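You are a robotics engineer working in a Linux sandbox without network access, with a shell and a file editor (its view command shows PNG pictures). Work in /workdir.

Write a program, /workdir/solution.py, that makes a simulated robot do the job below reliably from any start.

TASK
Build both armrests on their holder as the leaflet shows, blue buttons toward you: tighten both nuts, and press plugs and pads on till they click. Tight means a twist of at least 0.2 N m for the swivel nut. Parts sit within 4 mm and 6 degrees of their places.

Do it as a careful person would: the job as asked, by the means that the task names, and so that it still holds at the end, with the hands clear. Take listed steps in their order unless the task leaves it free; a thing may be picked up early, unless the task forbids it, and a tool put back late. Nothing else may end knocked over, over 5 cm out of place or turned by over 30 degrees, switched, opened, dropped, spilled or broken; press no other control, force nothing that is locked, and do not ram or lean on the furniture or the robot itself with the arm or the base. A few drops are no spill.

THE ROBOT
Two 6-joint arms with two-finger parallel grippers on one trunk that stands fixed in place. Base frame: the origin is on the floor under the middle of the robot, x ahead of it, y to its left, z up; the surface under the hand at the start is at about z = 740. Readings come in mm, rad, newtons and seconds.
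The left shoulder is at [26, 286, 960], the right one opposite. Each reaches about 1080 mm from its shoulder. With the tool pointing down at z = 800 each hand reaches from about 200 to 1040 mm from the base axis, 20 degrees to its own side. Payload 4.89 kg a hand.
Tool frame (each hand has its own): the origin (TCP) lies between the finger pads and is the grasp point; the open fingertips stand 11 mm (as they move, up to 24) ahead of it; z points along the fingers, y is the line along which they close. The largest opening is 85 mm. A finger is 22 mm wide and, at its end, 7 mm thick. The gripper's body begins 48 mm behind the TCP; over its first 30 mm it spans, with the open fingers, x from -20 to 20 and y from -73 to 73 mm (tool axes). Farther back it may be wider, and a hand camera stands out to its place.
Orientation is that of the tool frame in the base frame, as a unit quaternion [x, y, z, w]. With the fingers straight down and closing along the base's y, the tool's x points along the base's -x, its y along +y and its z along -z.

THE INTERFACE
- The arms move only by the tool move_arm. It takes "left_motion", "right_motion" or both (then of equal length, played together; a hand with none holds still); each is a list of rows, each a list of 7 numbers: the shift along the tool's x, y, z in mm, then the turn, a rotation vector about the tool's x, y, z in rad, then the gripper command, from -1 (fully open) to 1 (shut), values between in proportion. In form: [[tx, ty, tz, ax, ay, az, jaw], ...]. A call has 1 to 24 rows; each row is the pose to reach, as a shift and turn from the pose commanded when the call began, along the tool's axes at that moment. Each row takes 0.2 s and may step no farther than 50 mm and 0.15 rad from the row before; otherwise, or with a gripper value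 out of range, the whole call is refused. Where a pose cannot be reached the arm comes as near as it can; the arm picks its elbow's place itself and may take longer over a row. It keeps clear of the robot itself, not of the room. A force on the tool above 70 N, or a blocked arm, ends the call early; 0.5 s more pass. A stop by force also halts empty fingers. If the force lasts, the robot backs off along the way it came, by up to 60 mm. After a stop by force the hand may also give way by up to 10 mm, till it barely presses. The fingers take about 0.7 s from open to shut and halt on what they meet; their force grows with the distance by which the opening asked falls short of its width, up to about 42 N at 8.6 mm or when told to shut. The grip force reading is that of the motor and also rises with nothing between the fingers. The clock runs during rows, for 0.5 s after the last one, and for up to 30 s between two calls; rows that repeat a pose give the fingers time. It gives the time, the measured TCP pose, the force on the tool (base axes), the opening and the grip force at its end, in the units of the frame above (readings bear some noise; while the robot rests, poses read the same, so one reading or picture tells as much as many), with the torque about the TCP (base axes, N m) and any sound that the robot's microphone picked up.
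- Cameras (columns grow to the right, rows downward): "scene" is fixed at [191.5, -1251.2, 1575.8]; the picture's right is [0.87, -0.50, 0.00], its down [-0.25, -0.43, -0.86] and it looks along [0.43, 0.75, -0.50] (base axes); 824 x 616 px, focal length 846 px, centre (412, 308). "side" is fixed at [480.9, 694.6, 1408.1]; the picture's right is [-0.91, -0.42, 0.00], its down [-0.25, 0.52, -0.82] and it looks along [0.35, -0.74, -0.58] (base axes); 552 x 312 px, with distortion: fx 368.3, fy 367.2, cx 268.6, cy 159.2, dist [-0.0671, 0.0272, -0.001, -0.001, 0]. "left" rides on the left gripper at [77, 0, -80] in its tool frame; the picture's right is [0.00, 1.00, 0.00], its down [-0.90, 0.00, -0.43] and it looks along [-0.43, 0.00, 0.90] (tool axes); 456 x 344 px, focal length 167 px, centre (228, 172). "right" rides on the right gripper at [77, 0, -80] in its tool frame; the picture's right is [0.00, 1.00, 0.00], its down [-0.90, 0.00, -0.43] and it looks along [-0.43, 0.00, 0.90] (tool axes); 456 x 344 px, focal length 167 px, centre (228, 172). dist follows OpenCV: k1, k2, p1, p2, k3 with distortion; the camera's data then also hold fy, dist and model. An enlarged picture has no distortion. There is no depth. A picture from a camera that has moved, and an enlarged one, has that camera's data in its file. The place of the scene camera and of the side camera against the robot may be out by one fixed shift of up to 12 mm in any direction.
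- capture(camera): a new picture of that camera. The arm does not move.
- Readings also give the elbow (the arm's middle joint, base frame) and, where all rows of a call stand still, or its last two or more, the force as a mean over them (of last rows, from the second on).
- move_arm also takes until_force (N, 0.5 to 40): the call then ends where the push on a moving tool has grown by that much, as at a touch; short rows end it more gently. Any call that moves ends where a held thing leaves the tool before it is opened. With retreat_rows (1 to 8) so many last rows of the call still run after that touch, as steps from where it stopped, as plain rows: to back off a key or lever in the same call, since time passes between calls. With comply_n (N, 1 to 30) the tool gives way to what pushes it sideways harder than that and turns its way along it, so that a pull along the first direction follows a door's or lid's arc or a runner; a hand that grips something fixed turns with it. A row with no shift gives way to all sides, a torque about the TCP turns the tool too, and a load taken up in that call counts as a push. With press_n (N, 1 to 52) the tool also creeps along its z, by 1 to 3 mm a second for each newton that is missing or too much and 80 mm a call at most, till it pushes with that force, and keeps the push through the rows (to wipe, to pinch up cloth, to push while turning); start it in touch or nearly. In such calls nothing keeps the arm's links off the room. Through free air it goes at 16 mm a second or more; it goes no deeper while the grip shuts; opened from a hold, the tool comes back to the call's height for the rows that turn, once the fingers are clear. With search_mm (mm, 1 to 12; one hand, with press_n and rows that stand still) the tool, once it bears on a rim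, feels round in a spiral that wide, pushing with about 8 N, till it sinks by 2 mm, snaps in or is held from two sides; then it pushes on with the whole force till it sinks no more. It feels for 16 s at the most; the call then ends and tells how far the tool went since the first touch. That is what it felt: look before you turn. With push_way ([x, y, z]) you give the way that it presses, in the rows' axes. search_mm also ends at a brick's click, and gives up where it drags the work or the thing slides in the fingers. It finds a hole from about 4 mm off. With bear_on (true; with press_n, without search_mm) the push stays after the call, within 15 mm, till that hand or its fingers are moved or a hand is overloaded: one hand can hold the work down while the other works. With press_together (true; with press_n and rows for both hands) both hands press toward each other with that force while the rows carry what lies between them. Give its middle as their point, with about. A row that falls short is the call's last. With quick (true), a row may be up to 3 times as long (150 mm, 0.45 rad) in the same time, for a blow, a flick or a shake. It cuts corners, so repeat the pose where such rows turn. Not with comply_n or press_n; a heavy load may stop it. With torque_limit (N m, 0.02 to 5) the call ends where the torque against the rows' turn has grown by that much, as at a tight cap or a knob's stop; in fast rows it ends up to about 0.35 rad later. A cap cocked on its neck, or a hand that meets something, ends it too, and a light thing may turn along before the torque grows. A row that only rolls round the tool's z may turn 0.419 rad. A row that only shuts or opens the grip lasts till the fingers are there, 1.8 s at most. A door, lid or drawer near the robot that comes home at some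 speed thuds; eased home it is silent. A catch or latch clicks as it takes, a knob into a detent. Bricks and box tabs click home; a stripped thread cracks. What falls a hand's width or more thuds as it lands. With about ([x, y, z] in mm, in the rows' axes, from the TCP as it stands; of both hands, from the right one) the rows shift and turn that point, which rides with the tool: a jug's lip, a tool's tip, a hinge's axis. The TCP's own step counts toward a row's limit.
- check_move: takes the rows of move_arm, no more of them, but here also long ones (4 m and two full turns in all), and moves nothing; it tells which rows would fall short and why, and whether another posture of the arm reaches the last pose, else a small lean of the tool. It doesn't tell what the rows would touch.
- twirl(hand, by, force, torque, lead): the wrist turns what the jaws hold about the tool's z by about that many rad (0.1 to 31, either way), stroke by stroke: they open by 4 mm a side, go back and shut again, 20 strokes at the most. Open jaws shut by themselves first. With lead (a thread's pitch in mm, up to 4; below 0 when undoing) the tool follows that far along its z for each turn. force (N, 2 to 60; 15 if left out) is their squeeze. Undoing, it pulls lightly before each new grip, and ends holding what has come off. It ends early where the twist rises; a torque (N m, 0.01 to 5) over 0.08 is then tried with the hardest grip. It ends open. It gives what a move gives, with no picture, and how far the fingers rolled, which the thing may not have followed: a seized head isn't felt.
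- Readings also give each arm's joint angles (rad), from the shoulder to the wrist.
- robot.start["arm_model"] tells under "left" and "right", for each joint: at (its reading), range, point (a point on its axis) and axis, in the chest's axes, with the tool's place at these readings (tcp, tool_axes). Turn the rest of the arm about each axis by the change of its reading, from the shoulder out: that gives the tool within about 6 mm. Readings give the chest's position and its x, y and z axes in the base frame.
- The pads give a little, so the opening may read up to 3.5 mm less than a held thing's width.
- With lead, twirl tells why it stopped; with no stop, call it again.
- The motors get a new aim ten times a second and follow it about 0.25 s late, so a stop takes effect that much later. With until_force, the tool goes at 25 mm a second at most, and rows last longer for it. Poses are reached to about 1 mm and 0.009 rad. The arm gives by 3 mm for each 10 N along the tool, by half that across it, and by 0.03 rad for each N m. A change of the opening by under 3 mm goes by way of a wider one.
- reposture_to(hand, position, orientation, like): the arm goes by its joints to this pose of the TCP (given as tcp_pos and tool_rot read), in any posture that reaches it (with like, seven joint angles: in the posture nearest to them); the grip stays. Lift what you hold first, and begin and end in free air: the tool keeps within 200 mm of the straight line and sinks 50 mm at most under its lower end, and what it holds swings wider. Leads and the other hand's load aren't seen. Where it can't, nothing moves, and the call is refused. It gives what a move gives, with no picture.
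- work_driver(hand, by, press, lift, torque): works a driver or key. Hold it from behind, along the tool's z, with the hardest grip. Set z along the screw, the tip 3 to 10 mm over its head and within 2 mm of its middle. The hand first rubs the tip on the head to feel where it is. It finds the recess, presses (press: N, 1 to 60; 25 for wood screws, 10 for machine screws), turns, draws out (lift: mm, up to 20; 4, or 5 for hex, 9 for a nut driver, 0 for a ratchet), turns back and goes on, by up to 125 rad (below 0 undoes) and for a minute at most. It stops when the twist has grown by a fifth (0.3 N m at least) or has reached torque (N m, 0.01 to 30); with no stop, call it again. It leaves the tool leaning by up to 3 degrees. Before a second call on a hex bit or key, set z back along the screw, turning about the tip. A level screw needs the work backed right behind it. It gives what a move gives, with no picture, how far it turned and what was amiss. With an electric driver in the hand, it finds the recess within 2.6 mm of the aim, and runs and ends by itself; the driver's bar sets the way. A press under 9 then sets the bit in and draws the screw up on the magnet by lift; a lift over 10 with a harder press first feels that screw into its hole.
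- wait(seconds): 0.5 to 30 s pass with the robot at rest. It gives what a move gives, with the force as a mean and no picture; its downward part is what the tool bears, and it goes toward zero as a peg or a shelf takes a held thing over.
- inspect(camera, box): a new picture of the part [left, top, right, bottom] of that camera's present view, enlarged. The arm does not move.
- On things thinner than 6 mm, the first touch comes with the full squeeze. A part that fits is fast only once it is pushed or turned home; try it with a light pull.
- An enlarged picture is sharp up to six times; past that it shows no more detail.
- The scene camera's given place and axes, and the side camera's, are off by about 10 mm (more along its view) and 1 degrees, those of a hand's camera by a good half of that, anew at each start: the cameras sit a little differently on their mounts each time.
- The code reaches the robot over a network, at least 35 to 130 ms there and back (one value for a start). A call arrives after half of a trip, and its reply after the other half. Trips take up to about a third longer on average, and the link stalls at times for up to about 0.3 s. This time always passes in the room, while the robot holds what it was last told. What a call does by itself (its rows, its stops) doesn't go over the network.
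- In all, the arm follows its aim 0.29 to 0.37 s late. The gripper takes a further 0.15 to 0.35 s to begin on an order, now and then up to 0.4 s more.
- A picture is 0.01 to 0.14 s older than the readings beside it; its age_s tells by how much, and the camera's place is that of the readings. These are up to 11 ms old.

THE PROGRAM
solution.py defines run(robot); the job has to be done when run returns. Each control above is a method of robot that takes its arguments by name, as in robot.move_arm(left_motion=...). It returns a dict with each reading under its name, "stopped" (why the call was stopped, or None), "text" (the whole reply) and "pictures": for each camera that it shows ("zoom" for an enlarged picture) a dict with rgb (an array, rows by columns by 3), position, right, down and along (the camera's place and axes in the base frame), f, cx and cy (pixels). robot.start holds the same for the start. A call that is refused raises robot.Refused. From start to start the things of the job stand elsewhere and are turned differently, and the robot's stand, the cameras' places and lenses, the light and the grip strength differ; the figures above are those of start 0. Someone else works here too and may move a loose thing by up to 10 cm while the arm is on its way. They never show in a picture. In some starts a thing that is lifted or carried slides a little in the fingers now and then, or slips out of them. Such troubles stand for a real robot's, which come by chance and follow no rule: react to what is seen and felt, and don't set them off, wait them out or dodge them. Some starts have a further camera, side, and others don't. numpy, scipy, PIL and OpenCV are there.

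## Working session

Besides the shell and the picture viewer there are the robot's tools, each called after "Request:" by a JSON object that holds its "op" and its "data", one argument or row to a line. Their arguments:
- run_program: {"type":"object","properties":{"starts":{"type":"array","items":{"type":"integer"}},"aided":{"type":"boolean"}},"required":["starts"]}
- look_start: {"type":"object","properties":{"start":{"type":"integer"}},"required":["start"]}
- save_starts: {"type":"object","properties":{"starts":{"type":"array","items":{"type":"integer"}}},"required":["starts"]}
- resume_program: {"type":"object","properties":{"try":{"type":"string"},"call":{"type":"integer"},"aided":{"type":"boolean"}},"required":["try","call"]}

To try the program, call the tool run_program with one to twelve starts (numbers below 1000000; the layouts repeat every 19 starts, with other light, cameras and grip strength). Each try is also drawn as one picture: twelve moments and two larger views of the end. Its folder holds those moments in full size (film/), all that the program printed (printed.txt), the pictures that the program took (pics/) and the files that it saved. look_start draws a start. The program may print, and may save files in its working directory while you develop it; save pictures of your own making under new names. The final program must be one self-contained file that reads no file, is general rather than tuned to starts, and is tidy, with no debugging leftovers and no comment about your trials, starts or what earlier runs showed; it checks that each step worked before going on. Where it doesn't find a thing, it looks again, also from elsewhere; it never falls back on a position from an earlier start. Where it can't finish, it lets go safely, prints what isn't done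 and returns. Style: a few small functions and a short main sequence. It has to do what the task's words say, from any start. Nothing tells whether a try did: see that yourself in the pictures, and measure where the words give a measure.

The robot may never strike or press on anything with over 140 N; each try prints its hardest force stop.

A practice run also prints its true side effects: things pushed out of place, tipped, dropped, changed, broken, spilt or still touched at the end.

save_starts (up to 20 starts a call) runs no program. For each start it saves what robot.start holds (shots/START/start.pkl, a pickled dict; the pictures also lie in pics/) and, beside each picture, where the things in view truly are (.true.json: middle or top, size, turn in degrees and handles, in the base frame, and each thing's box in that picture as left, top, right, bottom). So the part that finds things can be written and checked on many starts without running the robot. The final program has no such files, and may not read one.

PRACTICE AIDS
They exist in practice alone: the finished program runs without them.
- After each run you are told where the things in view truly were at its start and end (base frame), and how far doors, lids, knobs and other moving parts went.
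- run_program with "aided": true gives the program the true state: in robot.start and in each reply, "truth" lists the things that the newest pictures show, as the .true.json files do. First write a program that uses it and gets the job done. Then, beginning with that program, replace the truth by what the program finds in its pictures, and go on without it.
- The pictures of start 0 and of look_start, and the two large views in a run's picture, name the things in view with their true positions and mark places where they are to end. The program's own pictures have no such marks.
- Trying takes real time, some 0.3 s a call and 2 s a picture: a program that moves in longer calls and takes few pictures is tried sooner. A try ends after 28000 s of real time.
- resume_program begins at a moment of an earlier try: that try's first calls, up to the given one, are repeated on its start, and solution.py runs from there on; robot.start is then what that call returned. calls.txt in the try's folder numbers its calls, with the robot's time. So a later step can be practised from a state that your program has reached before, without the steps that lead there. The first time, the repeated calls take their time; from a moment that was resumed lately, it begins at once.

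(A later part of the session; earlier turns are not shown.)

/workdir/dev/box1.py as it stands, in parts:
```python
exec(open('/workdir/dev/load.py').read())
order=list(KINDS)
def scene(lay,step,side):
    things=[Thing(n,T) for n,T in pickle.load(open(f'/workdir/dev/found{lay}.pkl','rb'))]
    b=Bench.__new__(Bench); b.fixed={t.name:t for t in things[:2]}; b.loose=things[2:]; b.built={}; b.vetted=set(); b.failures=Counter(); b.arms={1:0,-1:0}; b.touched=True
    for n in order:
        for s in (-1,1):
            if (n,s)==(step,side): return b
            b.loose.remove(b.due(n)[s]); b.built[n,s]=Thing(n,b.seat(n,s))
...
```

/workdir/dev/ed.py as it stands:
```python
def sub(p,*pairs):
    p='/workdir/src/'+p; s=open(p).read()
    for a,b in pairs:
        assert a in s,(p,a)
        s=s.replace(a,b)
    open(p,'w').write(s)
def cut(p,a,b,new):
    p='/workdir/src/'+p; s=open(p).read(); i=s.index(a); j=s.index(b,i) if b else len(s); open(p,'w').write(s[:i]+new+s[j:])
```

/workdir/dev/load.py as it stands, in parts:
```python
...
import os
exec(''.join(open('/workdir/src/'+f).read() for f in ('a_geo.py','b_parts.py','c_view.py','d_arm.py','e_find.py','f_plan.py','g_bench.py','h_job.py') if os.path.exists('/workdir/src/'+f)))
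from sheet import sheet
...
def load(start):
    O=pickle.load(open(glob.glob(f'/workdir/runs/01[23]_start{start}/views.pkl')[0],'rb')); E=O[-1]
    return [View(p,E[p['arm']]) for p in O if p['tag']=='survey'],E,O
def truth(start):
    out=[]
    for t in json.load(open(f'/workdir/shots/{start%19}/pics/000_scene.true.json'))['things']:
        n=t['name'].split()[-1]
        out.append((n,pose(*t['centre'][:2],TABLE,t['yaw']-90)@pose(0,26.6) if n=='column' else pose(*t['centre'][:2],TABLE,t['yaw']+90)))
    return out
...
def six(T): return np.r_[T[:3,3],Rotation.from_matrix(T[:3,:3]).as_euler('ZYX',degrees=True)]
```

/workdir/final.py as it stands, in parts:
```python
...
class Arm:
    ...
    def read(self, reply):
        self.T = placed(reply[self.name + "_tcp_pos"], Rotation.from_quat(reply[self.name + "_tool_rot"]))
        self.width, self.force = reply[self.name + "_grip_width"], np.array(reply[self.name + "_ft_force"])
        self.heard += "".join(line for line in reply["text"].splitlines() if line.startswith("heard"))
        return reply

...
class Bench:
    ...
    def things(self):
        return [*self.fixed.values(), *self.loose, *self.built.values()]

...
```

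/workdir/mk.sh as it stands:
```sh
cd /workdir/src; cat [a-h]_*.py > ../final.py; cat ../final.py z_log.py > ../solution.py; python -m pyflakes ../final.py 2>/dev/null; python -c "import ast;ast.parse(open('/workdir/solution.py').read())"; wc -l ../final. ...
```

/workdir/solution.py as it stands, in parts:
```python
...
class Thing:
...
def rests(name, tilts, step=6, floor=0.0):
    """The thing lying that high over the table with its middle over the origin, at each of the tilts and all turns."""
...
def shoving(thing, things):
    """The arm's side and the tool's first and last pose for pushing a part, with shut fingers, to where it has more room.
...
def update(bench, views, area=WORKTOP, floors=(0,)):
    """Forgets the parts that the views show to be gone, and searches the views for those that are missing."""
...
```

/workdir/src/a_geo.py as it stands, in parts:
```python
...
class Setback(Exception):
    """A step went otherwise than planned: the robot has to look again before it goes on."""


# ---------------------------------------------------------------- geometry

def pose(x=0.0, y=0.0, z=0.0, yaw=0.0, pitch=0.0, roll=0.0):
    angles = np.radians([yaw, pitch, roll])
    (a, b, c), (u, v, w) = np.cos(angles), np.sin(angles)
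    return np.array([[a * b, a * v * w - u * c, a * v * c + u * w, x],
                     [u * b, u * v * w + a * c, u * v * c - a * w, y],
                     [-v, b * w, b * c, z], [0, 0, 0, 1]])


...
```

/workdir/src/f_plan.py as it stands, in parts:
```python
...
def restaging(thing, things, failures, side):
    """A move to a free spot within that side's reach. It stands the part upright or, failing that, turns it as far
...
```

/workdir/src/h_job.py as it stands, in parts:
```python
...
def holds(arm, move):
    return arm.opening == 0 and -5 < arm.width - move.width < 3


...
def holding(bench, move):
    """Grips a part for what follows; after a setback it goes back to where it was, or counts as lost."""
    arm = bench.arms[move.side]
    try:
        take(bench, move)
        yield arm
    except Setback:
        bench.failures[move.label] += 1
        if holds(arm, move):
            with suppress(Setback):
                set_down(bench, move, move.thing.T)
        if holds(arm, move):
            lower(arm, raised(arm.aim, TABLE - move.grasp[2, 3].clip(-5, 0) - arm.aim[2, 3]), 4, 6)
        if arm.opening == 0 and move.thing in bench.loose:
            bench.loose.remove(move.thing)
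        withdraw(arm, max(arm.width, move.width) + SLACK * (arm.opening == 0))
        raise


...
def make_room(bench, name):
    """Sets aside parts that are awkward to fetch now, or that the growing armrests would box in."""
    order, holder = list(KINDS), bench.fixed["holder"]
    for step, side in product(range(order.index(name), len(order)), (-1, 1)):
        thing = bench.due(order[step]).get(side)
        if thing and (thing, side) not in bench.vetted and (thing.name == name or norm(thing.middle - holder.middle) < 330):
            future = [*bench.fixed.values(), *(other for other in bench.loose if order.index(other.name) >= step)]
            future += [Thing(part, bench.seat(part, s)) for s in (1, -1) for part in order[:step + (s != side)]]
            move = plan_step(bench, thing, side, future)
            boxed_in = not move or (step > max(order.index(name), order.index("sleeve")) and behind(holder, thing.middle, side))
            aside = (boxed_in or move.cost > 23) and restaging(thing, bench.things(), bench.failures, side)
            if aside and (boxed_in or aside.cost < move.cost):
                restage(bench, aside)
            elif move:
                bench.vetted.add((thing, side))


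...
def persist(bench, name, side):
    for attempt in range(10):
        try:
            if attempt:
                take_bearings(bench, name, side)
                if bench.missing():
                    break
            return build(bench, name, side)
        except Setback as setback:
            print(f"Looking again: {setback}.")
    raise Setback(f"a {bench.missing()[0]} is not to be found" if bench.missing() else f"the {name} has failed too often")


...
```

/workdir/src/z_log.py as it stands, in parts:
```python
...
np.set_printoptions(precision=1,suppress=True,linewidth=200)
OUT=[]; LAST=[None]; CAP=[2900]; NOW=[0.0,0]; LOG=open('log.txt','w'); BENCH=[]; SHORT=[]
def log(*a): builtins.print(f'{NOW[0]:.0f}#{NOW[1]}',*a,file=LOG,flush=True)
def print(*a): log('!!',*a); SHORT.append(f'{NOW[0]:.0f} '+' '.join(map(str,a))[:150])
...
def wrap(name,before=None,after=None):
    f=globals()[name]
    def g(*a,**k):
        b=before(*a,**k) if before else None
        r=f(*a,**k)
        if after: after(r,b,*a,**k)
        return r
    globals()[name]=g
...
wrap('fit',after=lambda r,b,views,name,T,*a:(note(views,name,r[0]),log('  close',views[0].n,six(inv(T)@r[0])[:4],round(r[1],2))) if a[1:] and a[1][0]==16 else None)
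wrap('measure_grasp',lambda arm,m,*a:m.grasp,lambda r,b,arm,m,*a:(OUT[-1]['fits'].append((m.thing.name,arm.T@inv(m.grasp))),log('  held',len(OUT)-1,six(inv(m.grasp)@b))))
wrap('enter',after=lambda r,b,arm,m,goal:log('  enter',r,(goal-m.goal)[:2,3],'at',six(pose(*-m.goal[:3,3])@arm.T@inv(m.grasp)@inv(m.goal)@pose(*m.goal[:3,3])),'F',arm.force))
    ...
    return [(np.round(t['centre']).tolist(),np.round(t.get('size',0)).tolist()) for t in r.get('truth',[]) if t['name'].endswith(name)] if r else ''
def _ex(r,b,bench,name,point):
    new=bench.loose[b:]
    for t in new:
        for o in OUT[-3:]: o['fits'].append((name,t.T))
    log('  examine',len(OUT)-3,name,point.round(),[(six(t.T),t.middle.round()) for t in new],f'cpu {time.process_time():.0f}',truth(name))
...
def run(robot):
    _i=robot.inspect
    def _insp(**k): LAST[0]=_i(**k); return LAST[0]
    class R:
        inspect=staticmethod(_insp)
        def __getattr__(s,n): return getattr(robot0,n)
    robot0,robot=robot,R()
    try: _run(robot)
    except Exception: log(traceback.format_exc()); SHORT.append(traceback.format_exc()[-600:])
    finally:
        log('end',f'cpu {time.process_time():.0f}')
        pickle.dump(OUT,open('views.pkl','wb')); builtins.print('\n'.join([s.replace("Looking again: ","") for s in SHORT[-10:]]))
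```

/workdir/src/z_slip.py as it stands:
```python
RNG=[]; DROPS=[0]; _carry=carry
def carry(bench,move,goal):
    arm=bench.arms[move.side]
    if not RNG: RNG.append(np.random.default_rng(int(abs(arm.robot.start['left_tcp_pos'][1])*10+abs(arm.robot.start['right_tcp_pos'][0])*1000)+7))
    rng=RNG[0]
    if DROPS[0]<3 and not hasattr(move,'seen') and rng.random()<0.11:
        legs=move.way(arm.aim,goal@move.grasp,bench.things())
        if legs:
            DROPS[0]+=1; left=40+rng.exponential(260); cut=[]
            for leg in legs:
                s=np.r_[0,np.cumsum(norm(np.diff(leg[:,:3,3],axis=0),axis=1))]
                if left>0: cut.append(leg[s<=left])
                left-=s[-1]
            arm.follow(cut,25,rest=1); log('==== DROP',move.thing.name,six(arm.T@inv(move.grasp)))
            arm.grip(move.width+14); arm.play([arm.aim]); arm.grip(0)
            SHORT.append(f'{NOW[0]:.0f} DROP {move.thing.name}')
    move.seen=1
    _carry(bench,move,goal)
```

```bash
cd /workdir; export OMP_NUM_THREADS=1 OPENBLAS_NUM_THREADS=1; python - <<'EOF'
exec(open('dev/ed.py').read())
sub('h_job.py',
('''            aside = (boxed_in or move.cost > 23) and restaging(thing, bench.things(), bench.failures, side)
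''','''            awkward = boxed_in or move.cost > 23
            aside = awkward and restaging(thing, bench.things(), bench.failures, side)
'''),
('''            elif move:
''','''            elif aside or not awkward:
'''))
EOF
(N=5 timeout 400 python dev/plan4.py nut latch spacer > /tmp/a.txt 2>&1 &) ; V=1 python -W ignore dev/plan2.py 9 | grep -E '^(pad|9)'; python -W ignore dev/plan2.py 8 17; sleep 120; cat /tmp/a.txt
```

```text
pad [ 784.  -290.7  755.9] 2 pad34(w58 L20/20) 1.3
pad [ 784.  -290.7  755.9] 5 pad6(w58 L0/0) 0.1
pad [771.2  65.3 755.9] 2 pad55(w58 L20/20) 4.5
pad [771.2  65.3 755.9] 2 pad55(w58 L20/20) 4.8
pad [771.2  65.3 755.9] 2 pad55(w58 L20/20) 3.5
pad [771.2  65.3 755.9] 2 pad55(w58 L20/20) 3.5
pad [771.2  65.3 755.9] 2 pad55(w58 L20/20) 4.4
pad [771.2  65.3 755.9] 5 pad20(w58 L0/0) 0.7
pad [551.3 126.1 755.9] 2 pad6(w58 L0/0) 0.4
pad [ 575.7 -524.   755.9] 2 pad6(w58 L0/0) 0.2
pad [ 575.7 -524.   755.9] 2 pad6(w58 L0/0) 0.2
pad [551.3 126.1 755.9] 2 pad6(w58 L0/0) 0.3
9  >plat5(w48 L0/0)[824. 248.] >spac7(w22 L0/0)[571.  -4.] >nut6(w26 L0/0)[700. 149.] >pad6(w58 L0/0)[ 576. -524.] xcol >pad20(w58 L0/0)[551. 126.] xplu xspa 40s
8  >disc6(w40 L0/0)[560. -67.] >spac6(w22 L0/0)[ 546. -181.] >spac6(w22 L0/0)[570.  -6.] >nut5(w26 L0/0)[ 676. -326.] xcol >pad11(w58 L0/0)[ 552. -375.] xplu >slee12(w46 L20/20)[ 842. -535.] >pad7(w58 L5/5)[574. 325.] xdis xspa 34s
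17  >latc16(w16 L5/5)[ 603. -271.] >latc5(w16 L0/0)[554.   4.] >spac11(w22 L0/0)[496. -79.] >pad5(w58 L0/0)[ 725. -325.] >pad8(w58 L0/0)[677. 251.] xcol xplu >slee24(w8 L20/20)[866. 389.] xlat xspa 33s
nut (0, 50)  | t0 | t0 | L13 69,34 pad=t0 NONE | t0 | t0 125s
nut (0, 90)  | t0 | t0 | L0 91,-105 NONE | =t90 t0 =t0 | L6 101,-152 =t90 =t90 t0 =t0 34s
nut (0, 180)  | t75 t0 | t75 t0 | L14 -78,-238 t75 =t90 =t90 t0 =t0 | L8 98,-75 pad=t0 NONE | t75 t0 =t0 39s
nut (0, 0)  |  |  |  |  |  2s
latch (0, 90)  | t0 | =t90 t0 | t0 | t0 | t0 3s
latch (0, 0)  |  |  |  |  |  5s
spacer (0, 90)  | =t90 t0 =t0 | L5 112,111 =t90 =t90 =t90 t0 =t0 | t0 =t0 | t0 =t0 | L14 -105,-91 =t90 =t90 t0 =t0 13s
```

```bash
cd /workdir; export OMP_NUM_THREADS=1 OPENBLAS_NUM_THREADS=1; pkill -f dev/plan4; python - <<'EOF'
exec(open('dev/ed.py').read())
sub('a_geo.py',('''before it goes on."""
''','''before it goes on."""


TROUBLES = Setback, ValueError, cv2.error  # the last two come of a picture in which there is nothing to fit
'''))
sub('h_job.py',
('''    except Setback:
        bench.failures[move.label] += 1
        if holds(arm, move):
            with suppress(Setback):''','''    except TROUBLES:
        bench.failures[move.label] += 1
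        if holds(arm, move):
            with suppress(*TROUBLES):'''),
('''except Setback as setback''','''except TROUBLES as setback'''))
sub('z_log.py',('CAP=[2900]','CAP=[4200]'),
("wrap('measure_grasp',lambda arm,m,*a:m.grasp,","wrap('on_rim',after=lambda r,b,arm,m:r and log('  ON RIM'))\nwrap('plucking',after=lambda r,b,*a:r and log('  pluck'))\nwrap('measure_grasp',lambda arm,m,*a:m.first_grasp,"),
("log('  held',len(OUT)-1,six(inv(m.grasp)@b))","log('  held',len(OUT)-1,six(inv(m.grasp)@b),heldtruth(arm,m))"),
("def _ex(","def heldtruth(arm,m):\n    p=Thing(m.thing.name,arm.T@inv(m.grasp)).middle\n    return 'err '+str(min((np.array(c)-p for c,_ in truth(m.thing.name)),key=norm,default=''))\ndef _ex("),
("pickle.dump(OUT,open('views.pkl','wb'));","[o.update(rgb=cv2.imencode('.png',o['rgb'])[1]) for o in OUT]; pickle.dump(OUT,open('views.pkl','wb'));"))
s=open('dev/load.py').read()
if 'imdecode' not in s:
    s+='''
_pl=pickle.load
def _load(f):
    O=_pl(f)
    if isinstance(O,list):
        for o in O:
            if isinstance(o,dict) and 'rgb' in o and o['rgb'].ndim<3: o['rgb']=cv2.imdecode(o['rgb'],1)
    return O
pickle.load=_load
'''
    open('dev/load.py','w').write(s)
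EOF
cat > src/z_cock.py <<'EOF'


COCK=[0]; _mg=measure_grasp
def measure_grasp(arm,move,*a):
    _mg(arm,move,*a)
    if move.thing.name=='latch' and a and COCK[0]<2:
        COCK[0]+=1; d=pose(*RNG[0].choice([(4,0),(-4,0),(4,0),(0,4)]),-5.8); log('==== COCK',COCK[0],d[:3,3])
        for g in ('grasp','first_grasp')[:COCK[0]]: setattr(move,g,inv(d@arm.T@inv(getattr(move,g)))@arm.T)
EOF
bash mk.sh; sed -i 's/DROPS\[0\]<3/DROPS[0]<2/; s/rng.random()<0.11/rng.random()<(0.03,0.2)[len(bench.built)>=12]/' src/z_slip.py; cat src/z_slip.py src/z_cock.py >> solution.py
cat > /tmp/t.py <<'EOF'
__name__='x'; exec(open('/workdir/dev/box1.py').read())
b=scene(0,'pad',1); th=b.loose[0]
for yaw in (0,70,200):
    th.T=pose(600,200,0,yaw)@rests('pad',[(0,90)],360)[0]; r=shoving(th,b.things()); print(th.T[:3,2],six(r[1]),(r[2]-r[1])[:3,3])
EOF
python -W ignore /tmp/t.py
```

```text
1483 ../final.py
[ 0. -1.  0.] [592.2 155.8 808.9 180.    0.  180. ] [17.4 98.5  0. ]
[ 0.9 -0.3  0. ] [ 627.5  190.   808.9 -120.     0.  -180. ] [-94.   34.2   0. ]
[-0.3  0.9  0. ] [592.2 244.2 808.9 180.    0.  180. ] [ 17.4 -98.5   0. ]
```

Request:
{"op": "run_program", "data": {
  "starts": [303,304,309,310,312,313,315,317,321,307],
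  "aided": true
}}

```text
start 303: the program ran to its end; ended at 3458 s after 1768 calls; force stops 1, the hardest at 70 N; side effects: none; picture: runs/026_start303/film.png
truly, at the start (base frame, mm): armrest column middle [994.0, 156.0, 796.0], turned 96.0 degrees; guide collar middle [469.0, -34.0, 748.0], turned -71.0 degrees; armrest sleeve middle [876.0, 314.0, 821.0], turned -29.0 degrees; swivel latch middle [864.0, -247.0, 753.0], turned 153.0 degrees; swivel disc middle [698.0, 234.0, 744.0], turned 120.0 degrees; swivel plate middle [794.0, 129.0, 749.0], turned -113.0 degrees; brass spacer middle [569.0, 239.0, 744.0], turned -43.0 degrees; armrest column middle [1095.0, -453.0, 796.0], turned 168.0 degrees; guide collar middle [657.0, -562.0, 748.0], turned 49.0 degrees; armrest sleeve middle [949.0, -546.0, 821.0], turned -84.0 degrees; swivel latch middle [521.0, -425.0, 753.0], turned 47.0 degrees; swivel disc middle [598.0, -306.0, 744.0], turned -153.0 degrees; swivel plate middle [839.0, -427.0, 749.0], turned -93.0 degrees; brass spacer middle [662.0, -231.0, 744.0], turned -157.0 degrees; glide plug middle [631.0, 202.0, 750.0], turned 5.0 degrees; swivel nut middle [893.0, -40.0, 747.0], turned 131.0 degrees
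truly, at the end (base frame, mm): armrest column middle [751.0, -92.0, 808.0], turned 88.0 degrees; guide collar middle [752.0, -66.0, 770.0], turned -93.0 degrees; armrest sleeve middle [751.0, -65.0, 859.0], turned -93.0 degrees; swivel latch middle [715.0, -63.0, 903.0], turned 87.0 degrees; swivel disc middle [752.0, -65.0, 906.0], turned 95.0 degrees; swivel plate middle [752.0, -65.0, 919.0], turned -94.0 degrees; brass spacer middle [751.0, -65.0, 924.0], turned -36.0 degrees; armrest column middle [749.0, -229.0, 808.0], turned -92.0 degrees; guide collar middle [748.0, -256.0, 770.0], turned 87.0 degrees; armrest sleeve middle [749.0, -256.0, 859.0], turned -92.0 degrees; swivel disc middle [748.0, -256.0, 906.0], turned -159.0 degrees; swivel plate middle [750.0, -255.0, 922.0], turned -107.0 degrees; brass spacer middle [749.0, -256.0, 927.0], turned -1.0 degrees; glide plug middle [752.0, -65.0, 866.0], turned 86.0 degrees; swivel nut middle [751.0, -65.0, 935.0], turned 85.0 degrees; armrest pad middle [550.0, 1.0, 756.0], turned -60.0 degrees
2362 the pad does not go on.
2493 the pad does not go on.
2629 the pad does not go on.
2776 the pad does not go on.
2912 the pad does not go on.
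3083 the pad does not go on.
3246 the pad does not go on.
3275 the pad is not in the fingers.
3454 the pad does not go on.
3454 Stopped: the pad has failed too often. Not done: right pad, left pad

start 304: the program ran to its end; ended at 1956 s after 736 calls; force stops 0; side effects: none; picture: runs/026_start304/film.png
truly, at the start (base frame, mm): armrest column middle [1041.0, 284.0, 796.0], turned 158.0 degrees; guide collar middle [864.0, 236.0, 748.0], turned 62.0 degrees; armrest sleeve middle [854.0, 348.0, 821.0], turned 2.0 degrees; swivel latch middle [719.0, 41.0, 753.0], turned 51.0 degrees; swivel disc middle [661.0, -25.0, 744.0], turned 126.0 degrees; swivel plate middle [948.0, 107.0, 749.0], turned -91.0 degrees; brass spacer middle [710.0, 232.0, 744.0], turned -167.0 degrees; armrest column middle [1006.0, -613.0, 796.0], turned 54.0 degrees; guide collar middle [745.0, -409.0, 748.0], turned 68.0 degrees; armrest sleeve middle [856.0, -696.0, 821.0], turned 54.0 degrees; swivel latch middle [929.0, -498.0, 753.0], turned 110.0 degrees; swivel disc middle [839.0, -464.0, 744.0], turned -144.0 degrees; swivel plate middle [895.0, -370.0, 749.0], turned 103.0 degrees; brass spacer middle [682.0, -309.0, 744.0], turned 3.0 degrees; glide plug middle [630.0, 202.0, 750.0], turned -161.0 degrees; swivel nut middle [772.0, 282.0, 747.0], turned -164.0 degrees
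truly, at the end (base frame, mm): armrest column middle [801.0, -92.0, 808.0], turned 88.0 degrees; guide collar middle [802.0, -66.0, 770.0], turned -92.0 degrees; armrest sleeve middle [802.0, -65.0, 859.0], turned -91.0 degrees; swivel latch middle [765.0, -65.0, 903.0], turned -1.0 degrees; swivel disc middle [802.0, -66.0, 906.0], turned 135.0 degrees; swivel plate middle [802.0, -65.0, 919.0], turned -91.0 degrees; brass spacer middle [802.0, -65.0, 924.0], turned 141.0 degrees; armrest column middle [799.0, -228.0, 808.0], turned -92.0 degrees; guide collar middle [798.0, -254.0, 770.0], turned 88.0 degrees; armrest sleeve middle [799.0, -254.0, 859.0], turned -90.0 degrees; swivel latch middle [762.0, -254.0, 903.0], turned 90.0 degrees; swivel disc middle [798.0, -254.0, 906.0], turned -150.0 degrees; swivel plate middle [798.0, -254.0, 919.0], turned 89.0 degrees; brass spacer middle [799.0, -254.0, 924.0], turned 11.0 degrees; glide plug middle [802.0, -66.0, 866.0], turned 89.0 degrees; swivel nut middle [802.0, -65.0, 935.0], turned 113.0 degrees
275 DROP column
284 the column is not in the fingers.
887 the latch is not in its place.
1137 DROP plate
1145 the plate is not in the fingers.

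start 309: the program ran to its end; ended at 1979 s after 752 calls; force stops 0; side effects: none; picture: runs/026_start309/film.png
truly, at the start (base frame, mm): armrest column middle [901.0, 106.0, 796.0], turned -5.0 degrees; guide collar middle [601.0, 253.0, 748.0], turned 145.0 degrees; armrest sleeve middle [855.0, 371.0, 821.0], turned 28.0 degrees; swivel latch middle [949.0, 33.0, 753.0], turned -83.0 degrees; swivel disc middle [776.0, 178.0, 744.0], turned 16.0 degrees; swivel plate middle [939.0, 198.0, 749.0], turned -94.0 degrees; brass spacer middle [891.0, 9.0, 744.0], turned 6.0 degrees; armrest column middle [691.0, -592.0, 796.0], turned 73.0 degrees; guide collar middle [582.0, -242.0, 748.0], turned 149.0 degrees; armrest sleeve middle [900.0, -532.0, 821.0], turned -98.0 degrees; swivel latch middle [937.0, -8.0, 753.0], turned -152.0 degrees; swivel disc middle [688.0, -308.0, 744.0], turned -139.0 degrees; swivel plate middle [833.0, -372.0, 749.0], turned -43.0 degrees; brass spacer middle [1018.0, -309.0, 744.0], turned -171.0 degrees; glide plug middle [762.0, 310.0, 750.0], turned -117.0 degrees; swivel nut middle [718.0, -6.0, 747.0], turned -33.0 degrees
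truly, at the end (base frame, mm): armrest column middle [801.0, 9.0, 808.0], turned 88.0 degrees; guide collar middle [802.0, 35.0, 770.0], turned 87.0 degrees; armrest sleeve middle [801.0, 35.0, 859.0], turned -90.0 degrees; swivel latch middle [765.0, 35.0, 903.0], turned -180.0 degrees; swivel disc middle [801.0, 35.0, 906.0], turned -6.0 degrees; swivel plate middle [801.0, 35.0, 919.0], turned -91.0 degrees; brass spacer middle [801.0, 35.0, 924.0], turned 28.0 degrees; armrest column middle [799.0, -129.0, 808.0], turned -92.0 degrees; guide collar middle [799.0, -155.0, 770.0], turned 88.0 degrees; armrest sleeve middle [799.0, -155.0, 859.0], turned -90.0 degrees; swivel latch middle [762.0, -155.0, 903.0], turned 90.0 degrees; swivel disc middle [798.0, -156.0, 906.0], turned -141.0 degrees; swivel plate middle [798.0, -155.0, 919.0], turned -90.0 degrees; brass spacer middle [798.0, -155.0, 924.0], turned 175.0 degrees; glide plug middle [802.0, 35.0, 866.0], turned -91.0 degrees; swivel nut middle [801.0, 35.0, 935.0], turned -26.0 degrees
807 the latch is not in its place.
963 the disc is not in the fingers.
1276 DROP nut
1281 the nut is not in the fingers.
1800 DROP pad
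1811 the pad is not in the fingers.

start 310: the program ran to its end; ended at 1872 s after 725 calls; force stops 0; side effects: none; picture: runs/026_start310/film.png
truly, at the start (base frame, mm): armrest column middle [997.0, 347.0, 796.0], turned 172.0 degrees; guide collar middle [596.0, 217.0, 748.0], turned -134.0 degrees; armrest sleeve middle [877.0, 481.0, 821.0], turned 70.0 degrees; swivel latch middle [747.0, -148.0, 753.0], turned 171.0 degrees; swivel disc middle [574.0, 336.0, 744.0], turned -2.0 degrees; swivel plate middle [811.0, 304.0, 749.0], turned -106.0 degrees; brass spacer middle [891.0, -77.0, 744.0], turned -102.0 degrees; armrest column middle [767.0, -509.0, 796.0], turned 172.0 degrees; guide collar middle [1019.0, -416.0, 748.0], turned -158.0 degrees; armrest sleeve middle [614.0, -316.0, 821.0], turned -101.0 degrees; swivel latch middle [795.0, -452.0, 753.0], turned -156.0 degrees; swivel disc middle [1013.0, -224.0, 744.0], turned -123.0 degrees; swivel plate middle [827.0, -316.0, 749.0], turned -71.0 degrees; brass spacer middle [553.0, -6.0, 744.0], turned -172.0 degrees; glide plug middle [534.0, 72.0, 750.0], turned -28.0 degrees; swivel nut middle [732.0, 477.0, 747.0], turned -57.0 degrees
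truly, at the end (base frame, mm): armrest column middle [751.0, 58.0, 808.0], turned 88.0 degrees; guide collar middle [752.0, 84.0, 770.0], turned -93.0 degrees; armrest sleeve middle [752.0, 85.0, 859.0], turned -90.0 degrees; swivel latch middle [716.0, 85.0, 903.0], turned -91.0 degrees; swivel disc middle [753.0, 85.0, 906.0], turned -24.0 degrees; swivel plate middle [752.0, 85.0, 919.0], turned -90.0 degrees; brass spacer middle [748.0, -106.0, 924.0], turned -144.0 degrees; armrest column middle [749.0, -79.0, 808.0], turned -92.0 degrees; guide collar middle [749.0, -106.0, 770.0], turned -93.0 degrees; armrest sleeve middle [748.0, -106.0, 859.0], turned -91.0 degrees; swivel latch middle [711.0, -105.0, 903.0], turned -1.0 degrees; swivel disc middle [748.0, -106.0, 906.0], turned -152.0 degrees; swivel plate middle [748.0, -106.0, 919.0], turned -90.0 degrees; brass spacer middle [753.0, 85.0, 924.0], turned -147.0 degrees; glide plug middle [752.0, 85.0, 866.0], turned -92.0 degrees; swivel nut middle [752.0, 85.0, 935.0], turned -95.0 degrees
709 the latch is not in its place.
880 DROP disc
886 the disc is not in the fingers.
932 DROP disc
940 the disc is not in the fingers.

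start 312: the program ran to its end; ended at 2011 s after 763 calls; force stops 0; side effects: none; picture: runs/026_start312/film.png
truly, at the start (base frame, mm): armrest column middle [918.0, 298.0, 796.0], turned 12.0 degrees; guide collar middle [541.0, 78.0, 748.0], turned 51.0 degrees; armrest sleeve middle [760.0, 482.0, 821.0], turned 25.0 degrees; swivel latch middle [609.0, 299.0, 753.0], turned 103.0 degrees; swivel disc middle [900.0, -74.0, 744.0], turned -44.0 degrees; swivel plate middle [753.0, 277.0, 749.0], turned -11.0 degrees; brass spacer middle [649.0, -169.0, 744.0], turned 26.0 degrees; armrest column middle [789.0, -518.0, 796.0], turned 56.0 degrees; guide collar middle [543.0, -281.0, 748.0], turned 39.0 degrees; armrest sleeve middle [1011.0, -372.0, 821.0], turned 95.0 degrees; swivel latch middle [620.0, -33.0, 753.0], turned -100.0 degrees; swivel disc middle [661.0, -504.0, 744.0], turned 62.0 degrees; swivel plate middle [804.0, -363.0, 749.0], turned -115.0 degrees; brass spacer middle [829.0, -48.0, 744.0], turned -156.0 degrees; glide plug middle [614.0, 56.0, 750.0], turned 143.0 degrees; swivel nut middle [587.0, 153.0, 747.0], turned 175.0 degrees
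truly, at the end (base frame, mm): armrest column middle [751.0, 9.0, 808.0], turned 88.0 degrees; guide collar middle [752.0, 35.0, 770.0], turned 88.0 degrees; armrest sleeve middle [752.0, 34.0, 859.0], turned -91.0 degrees; swivel latch middle [715.0, 35.0, 903.0], turned 90.0 degrees; swivel disc middle [752.0, 34.0, 906.0], turned -29.0 degrees; swivel plate middle [752.0, 34.0, 919.0], turned -91.0 degrees; brass spacer middle [749.0, -155.0, 924.0], turned 37.0 degrees; armrest column middle [749.0, -128.0, 808.0], turned -92.0 degrees; guide collar middle [748.0, -154.0, 770.0], turned 88.0 degrees; armrest sleeve middle [749.0, -154.0, 859.0], turned -91.0 degrees; swivel latch middle [712.0, -154.0, 903.0], turned 179.0 degrees; swivel disc middle [749.0, -155.0, 906.0], turned 90.0 degrees; swivel plate middle [749.0, -155.0, 919.0], turned -90.0 degrees; brass spacer middle [752.0, 34.0, 924.0], turned -143.0 degrees; glide plug middle [752.0, 35.0, 866.0], turned 89.0 degrees; swivel nut middle [752.0, 35.0, 935.0], turned 115.0 degrees
200 the spacer is not in the fingers.
300 the nut is not in the fingers.
451 the collar is not in the fingers.
770 DROP sleeve
970 the latch is not in its place.
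1200 DROP disc
1206 the disc is not in the fingers.

start 313: the program ran to its end; ended at 2190 s after 800 calls; force stops 0; side effects: none; picture: runs/026_start313/film.png
truly, at the start (base frame, mm): armrest column middle [993.0, 281.0, 796.0], turned -96.0 degrees; guide collar middle [633.0, 160.0, 748.0], turned 0.0 degrees; armrest sleeve middle [841.0, 438.0, 821.0], turned 134.0 degrees; swivel latch middle [778.0, 143.0, 753.0], turned 101.0 degrees; swivel disc middle [604.0, 275.0, 744.0], turned 44.0 degrees; swivel plate middle [911.0, 170.0, 749.0], turned -103.0 degrees; brass spacer middle [596.0, -147.0, 744.0], turned 169.0 degrees; armrest column middle [718.0, -613.0, 796.0], turned -120.0 degrees; guide collar middle [911.0, -576.0, 748.0], turned -34.0 degrees; armrest sleeve middle [1015.0, -484.0, 821.0], turned 64.0 degrees; swivel latch middle [563.0, -309.0, 753.0], turned 4.0 degrees; swivel disc middle [810.0, -633.0, 744.0], turned 66.0 degrees; swivel plate middle [859.0, -428.0, 749.0], turned 63.0 degrees; brass spacer middle [825.0, -106.0, 744.0], turned -96.0 degrees; glide plug middle [604.0, -66.0, 750.0], turned -59.0 degrees; swivel nut middle [879.0, -15.0, 747.0], turned 170.0 degrees
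truly, at the end (base frame, mm): armrest column middle [751.0, -42.0, 808.0], turned 88.0 degrees; guide collar middle [752.0, -16.0, 770.0], turned -93.0 degrees; armrest sleeve middle [752.0, -16.0, 859.0], turned -90.0 degrees; swivel latch middle [715.0, -16.0, 903.0], turned 90.0 degrees; swivel disc middle [752.0, -16.0, 906.0], turned 23.0 degrees; swivel plate middle [752.0, -16.0, 919.0], turned 90.0 degrees; brass spacer middle [749.0, -204.0, 924.0], turned 158.0 degrees; armrest column middle [749.0, -178.0, 808.0], turned -92.0 degrees; guide collar middle [748.0, -205.0, 770.0], turned -93.0 degrees; armrest sleeve middle [749.0, -205.0, 859.0], turned -90.0 degrees; swivel latch middle [712.0, -204.0, 903.0], turned 90.0 degrees; swivel disc middle [748.0, -204.0, 906.0], turned 104.0 degrees; swivel plate middle [749.0, -204.0, 919.0], turned 90.0 degrees; brass spacer middle [752.0, -16.0, 924.0], turned -76.0 degrees; glide plug middle [752.0, -16.0, 866.0], turned -92.0 degrees; swivel nut middle [752.0, -16.0, 935.0], turned -172.0 degrees
268 DROP column
274 the column is not in the fingers.
816 DROP sleeve
826 the sleeve is not in the fingers.
1181 the latch is not in its place.

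start 315: the program ran to its end; ended at 2123 s after 831 calls; force stops 0; side effects: none; picture: runs/026_start315/film.png
truly, at the start (base frame, mm): armrest column middle [829.0, 323.0, 796.0], turned 21.0 degrees; guide collar middle [999.0, 361.0, 748.0], turned 172.0 degrees; armrest sleeve middle [1139.0, 291.0, 821.0], turned 2.0 degrees; swivel latch middle [922.0, -126.0, 753.0], turned -21.0 degrees; swivel disc middle [643.0, 144.0, 744.0], turned -60.0 degrees; swivel plate middle [982.0, 241.0, 749.0], turned -83.0 degrees; brass spacer middle [761.0, 156.0, 744.0], turned -168.0 degrees; armrest column middle [937.0, -368.0, 796.0], turned -112.0 degrees; guide collar middle [573.0, -279.0, 748.0], turned -78.0 degrees; armrest sleeve middle [1033.0, -438.0, 821.0], turned 20.0 degrees; swivel latch middle [662.0, -112.0, 753.0], turned 105.0 degrees; swivel disc middle [653.0, -412.0, 744.0], turned 57.0 degrees; swivel plate middle [640.0, -492.0, 749.0], turned 84.0 degrees; brass spacer middle [766.0, -129.0, 744.0], turned 89.0 degrees; glide plug middle [928.0, 440.0, 750.0], turned 73.0 degrees; swivel nut middle [712.0, -35.0, 747.0], turned -81.0 degrees
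truly, at the end (base frame, mm): armrest column middle [851.0, 8.0, 808.0], turned 88.0 degrees; guide collar middle [852.0, 34.0, 770.0], turned 88.0 degrees; armrest sleeve middle [851.0, 35.0, 859.0], turned -90.0 degrees; swivel latch middle [811.0, -155.0, 903.0], turned 0.0 degrees; swivel disc middle [852.0, 35.0, 906.0], turned -83.0 degrees; swivel plate middle [851.0, 35.0, 919.0], turned -90.0 degrees; brass spacer middle [851.0, 35.0, 924.0], turned 126.0 degrees; armrest column middle [849.0, -128.0, 808.0], turned -92.0 degrees; guide collar middle [848.0, -154.0, 770.0], turned -92.0 degrees; armrest sleeve middle [848.0, -155.0, 859.0], turned -90.0 degrees; swivel latch middle [814.0, 35.0, 903.0], turned -180.0 degrees; swivel disc middle [848.0, -156.0, 906.0], turned 110.0 degrees; swivel plate middle [848.0, -156.0, 919.0], turned 90.0 degrees; brass spacer middle [848.0, -156.0, 924.0], turned 79.0 degrees; glide plug middle [852.0, 35.0, 866.0], turned 88.0 degrees; swivel nut middle [851.0, 35.0, 935.0], turned -119.0 degrees
197 the hand met something over the pad.
599 DROP sleeve
610 the sleeve is not in the fingers.
850 the latch is not in its place.
1235 the spacer is not in the fingers.
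1349 DROP nut
1355 the nut is not in the fingers.

start 317: the program ran to its end; ended at 3638 s after 1790 calls; force stops 0; side effects: none; picture: runs/026_start317/film.png
truly, at the start (base frame, mm): armrest column middle [853.0, 316.0, 796.0], turned -42.0 degrees; guide collar middle [662.0, -15.0, 748.0], turned 135.0 degrees; armrest sleeve middle [989.0, 349.0, 821.0], turned 174.0 degrees; swivel latch middle [673.0, 361.0, 753.0], turned -143.0 degrees; swivel disc middle [889.0, 500.0, 744.0], turned -33.0 degrees; swivel plate middle [925.0, 29.0, 749.0], turned -38.0 degrees; brass spacer middle [737.0, -71.0, 744.0], turned 180.0 degrees; armrest column middle [1080.0, -350.0, 796.0], turned -123.0 degrees; guide collar middle [812.0, -444.0, 748.0], turned 67.0 degrees; armrest sleeve middle [810.0, -363.0, 821.0], turned 93.0 degrees; swivel latch middle [714.0, -180.0, 753.0], turned -99.0 degrees; swivel disc middle [540.0, -161.0, 744.0], turned -84.0 degrees; swivel plate middle [874.0, -283.0, 749.0], turned -88.0 degrees; brass spacer middle [925.0, -124.0, 744.0], turned -93.0 degrees; glide plug middle [733.0, 309.0, 750.0], turned -101.0 degrees; swivel nut middle [718.0, 115.0, 747.0], turned -7.0 degrees
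truly, at the end (base frame, mm): armrest column middle [801.0, 58.0, 808.0], turned 87.0 degrees; guide collar middle [802.0, 84.0, 770.0], turned 87.0 degrees; armrest sleeve middle [802.0, 84.0, 859.0], turned -96.0 degrees; swivel latch middle [766.0, 88.0, 903.0], turned 174.0 degrees; swivel disc middle [803.0, 84.0, 906.0], turned -61.0 degrees; swivel plate middle [803.0, 84.0, 919.0], turned -97.0 degrees; brass spacer middle [802.0, 84.0, 924.0], turned 165.0 degrees; armrest column middle [799.0, -79.0, 808.0], turned -90.0 degrees; guide collar middle [800.0, -106.0, 770.0], turned 90.0 degrees; armrest sleeve middle [800.0, -106.0, 859.0], turned -87.0 degrees; swivel latch middle [759.0, -109.0, 908.0], turned -177.0 degrees; swivel disc middle [799.0, -106.0, 907.0], turned -88.0 degrees; swivel plate middle [801.0, -105.0, 921.0], turned -102.0 degrees; brass spacer middle [800.0, -106.0, 926.0], turned -55.0 degrees; glide plug middle [802.0, 84.0, 866.0], turned -94.0 degrees; swivel nut middle [802.0, 84.0, 935.0], turned 99.0 degrees
2240 the pad does not go on.
2277 DROP pad
2285 the pad is not in the fingers.
2513 the pad does not go on.
2699 the pad is not in its place.
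2926 the pad is not in its place.
3151 the pad is not in its place.
3400 the pad is not in its place.
3628 the pad is not in its place.
3628 Stopped: the pad has failed too often. Not done: right pad, left pad

start 321: the program ran to its end; ended at 1860 s after 717 calls; force stops 0; side effects: none; picture: runs/026_start321/film.png
truly, at the start (base frame, mm): armrest column middle [697.0, 280.0, 796.0], turned -156.0 degrees; guide collar middle [909.0, -86.0, 748.0], turned 134.0 degrees; armrest sleeve middle [1027.0, 257.0, 821.0], turned -22.0 degrees; swivel latch middle [681.0, -172.0, 753.0], turned 147.0 degrees; swivel disc middle [676.0, 406.0, 744.0], turned -37.0 degrees; swivel plate middle [868.0, 245.0, 749.0], turned -126.0 degrees; brass spacer middle [569.0, -62.0, 744.0], turned -26.0 degrees; armrest column middle [1017.0, -369.0, 796.0], turned 100.0 degrees; guide collar middle [891.0, -178.0, 748.0], turned -120.0 degrees; armrest sleeve middle [810.0, -542.0, 821.0], turned 92.0 degrees; swivel latch middle [840.0, -51.0, 753.0], turned -176.0 degrees; swivel disc middle [544.0, -157.0, 744.0], turned 129.0 degrees; swivel plate middle [897.0, -392.0, 749.0], turned 15.0 degrees; brass spacer middle [681.0, -86.0, 744.0], turned 29.0 degrees; glide plug middle [566.0, 137.0, 750.0], turned 158.0 degrees; swivel nut middle [649.0, 112.0, 747.0], turned -159.0 degrees
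truly, at the end (base frame, mm): armrest column middle [751.0, 8.0, 808.0], turned 88.0 degrees; guide collar middle [752.0, 34.0, 770.0], turned 88.0 degrees; armrest sleeve middle [752.0, 34.0, 859.0], turned -90.0 degrees; swivel latch middle [712.0, -152.0, 903.0], turned 174.0 degrees; swivel disc middle [752.0, 34.0, 906.0], turned -60.0 degrees; swivel plate middle [752.0, 35.0, 919.0], turned -91.0 degrees; brass spacer middle [752.0, 34.0, 924.0], turned -34.0 degrees; armrest column middle [749.0, -129.0, 808.0], turned -92.0 degrees; guide collar middle [748.0, -155.0, 770.0], turned -93.0 degrees; armrest sleeve middle [749.0, -155.0, 859.0], turned -95.0 degrees; swivel latch middle [715.0, 35.0, 903.0], turned 180.0 degrees; swivel disc middle [749.0, -155.0, 906.0], turned 133.0 degrees; swivel plate middle [749.0, -155.0, 919.0], turned 85.0 degrees; brass spacer middle [749.0, -156.0, 924.0], turned 17.0 degrees; glide plug middle [752.0, 34.0, 866.0], turned 88.0 degrees; swivel nut middle [752.0, 34.0, 935.0], turned -144.0 degrees
257 the column is not in the fingers.
1370 DROP nut
1378 the nut is not in the fingers.
1753 DROP pad
1759 the pad is not in the fingers.

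start 307: the program ran to its end; ended at 2135 s after 854 calls; force stops 0; side effects: none; picture: runs/026_start307/film.png
truly, at the start (base frame, mm): armrest column middle [1063.0, 382.0, 796.0], turned -153.0 degrees; guide collar middle [712.0, 34.0, 748.0], turned -43.0 degrees; armrest sleeve middle [901.0, 380.0, 821.0], turned 138.0 degrees; swivel latch middle [791.0, 129.0, 753.0], turned -69.0 degrees; swivel disc middle [584.0, 311.0, 744.0], turned -99.0 degrees; swivel plate middle [953.0, 259.0, 749.0], turned -90.0 degrees; brass spacer middle [576.0, 181.0, 744.0], turned 71.0 degrees; armrest column middle [777.0, -197.0, 796.0], turned -17.0 degrees; guide collar middle [608.0, -398.0, 748.0], turned -141.0 degrees; armrest sleeve middle [1069.0, -417.0, 821.0], turned 81.0 degrees; swivel latch middle [761.0, -351.0, 753.0], turned -63.0 degrees; swivel disc middle [826.0, -417.0, 744.0], turned 114.0 degrees; swivel plate middle [922.0, -289.0, 749.0], turned -93.0 degrees; brass spacer middle [576.0, -223.0, 744.0], turned -91.0 degrees; glide plug middle [805.0, 415.0, 750.0], turned -3.0 degrees; swivel nut middle [914.0, 512.0, 747.0], turned 97.0 degrees
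truly, at the end (base frame, mm): armrest column middle [851.0, 59.0, 808.0], turned 88.0 degrees; guide collar middle [852.0, 85.0, 770.0], turned -92.0 degrees; armrest sleeve middle [852.0, 85.0, 859.0], turned -90.0 degrees; swivel latch middle [816.0, 85.0, 903.0], turned -91.0 degrees; swivel disc middle [853.0, 86.0, 906.0], turned -120.0 degrees; swivel plate middle [853.0, 86.0, 919.0], turned -90.0 degrees; brass spacer middle [852.0, 85.0, 924.0], turned 82.0 degrees; armrest column middle [849.0, -79.0, 808.0], turned -92.0 degrees; guide collar middle [849.0, -105.0, 770.0], turned -93.0 degrees; armrest sleeve middle [848.0, -106.0, 859.0], turned -91.0 degrees; swivel disc middle [848.0, -106.0, 906.0], turned 121.0 degrees; swivel plate middle [849.0, -106.0, 919.0], turned -91.0 degrees; glide plug middle [852.0, 85.0, 866.0], turned -92.0 degrees; swivel nut middle [852.0, 85.0, 935.0], turned -60.0 degrees; armrest pad middle [853.0, 86.0, 935.0], turned -90.0 degrees; glide plug middle [848.0, -106.0, 866.0], turned 88.0 degrees
139 the latch is not in the fingers.
591 DROP sleeve
596 the sleeve is not in the fingers.
757 the latch is not in its place.
1100 DROP spacer
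1108 the spacer is not in the fingers.
1282 the nut is not in the fingers.
1566 the nut is not in the fingers.
1701 the arm's way is not clear.
1716 the arm's way is not clear.
```

```bash
cd /workdir; ls; cat mk.sh; wc -l src/*; ls runs | tail -30
```

```text
dev
final.py
mk.sh
pics
runs
shots
solution.py
src
start0
cd /workdir/src; cat [a-h]_*.py > ../final.py; cat ../final.py z_log.py > ../solution.py; python -m pyflakes ../final.py 2>/dev/null; python -c "import ast;ast.parse(open('/workdir/solution.py').read())"; wc -l ../final.py
   132 src/a_geo.py
    71 src/b_parts.py
   167 src/c_view.py
   179 src/d_arm.py
   105 src/e_find.py
   204 src/f_plan.py
   233 src/g_bench.py
   392 src/h_job.py
   106 src/m0.py
    72 src/t4.py
    16 src/t_latch.py
    96 src/t_m2.py
    84 src/t_m3.py
   135 src/t_mech.py
    36 src/t_survey.py
   131 src/v0.py
     8 src/z_cock.py
    35 src/z_drop.py
    78 src/z_log.py
    20 src/z_slip.py
  2300 total
023_start217
023_start218
023_start220
023_start222
023_start223
023_start226
023_start227
024_start300
024_start301
024_start302
024_start303
024_start304
024_start305
024_start306
024_start307
024_start308
024_start309
024_start310
024_start311
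025_start304
026_start303
026_start304
026_start307
026_start309
026_start310
026_start312
026_start313
026_start315
026_start317
026_start321
```

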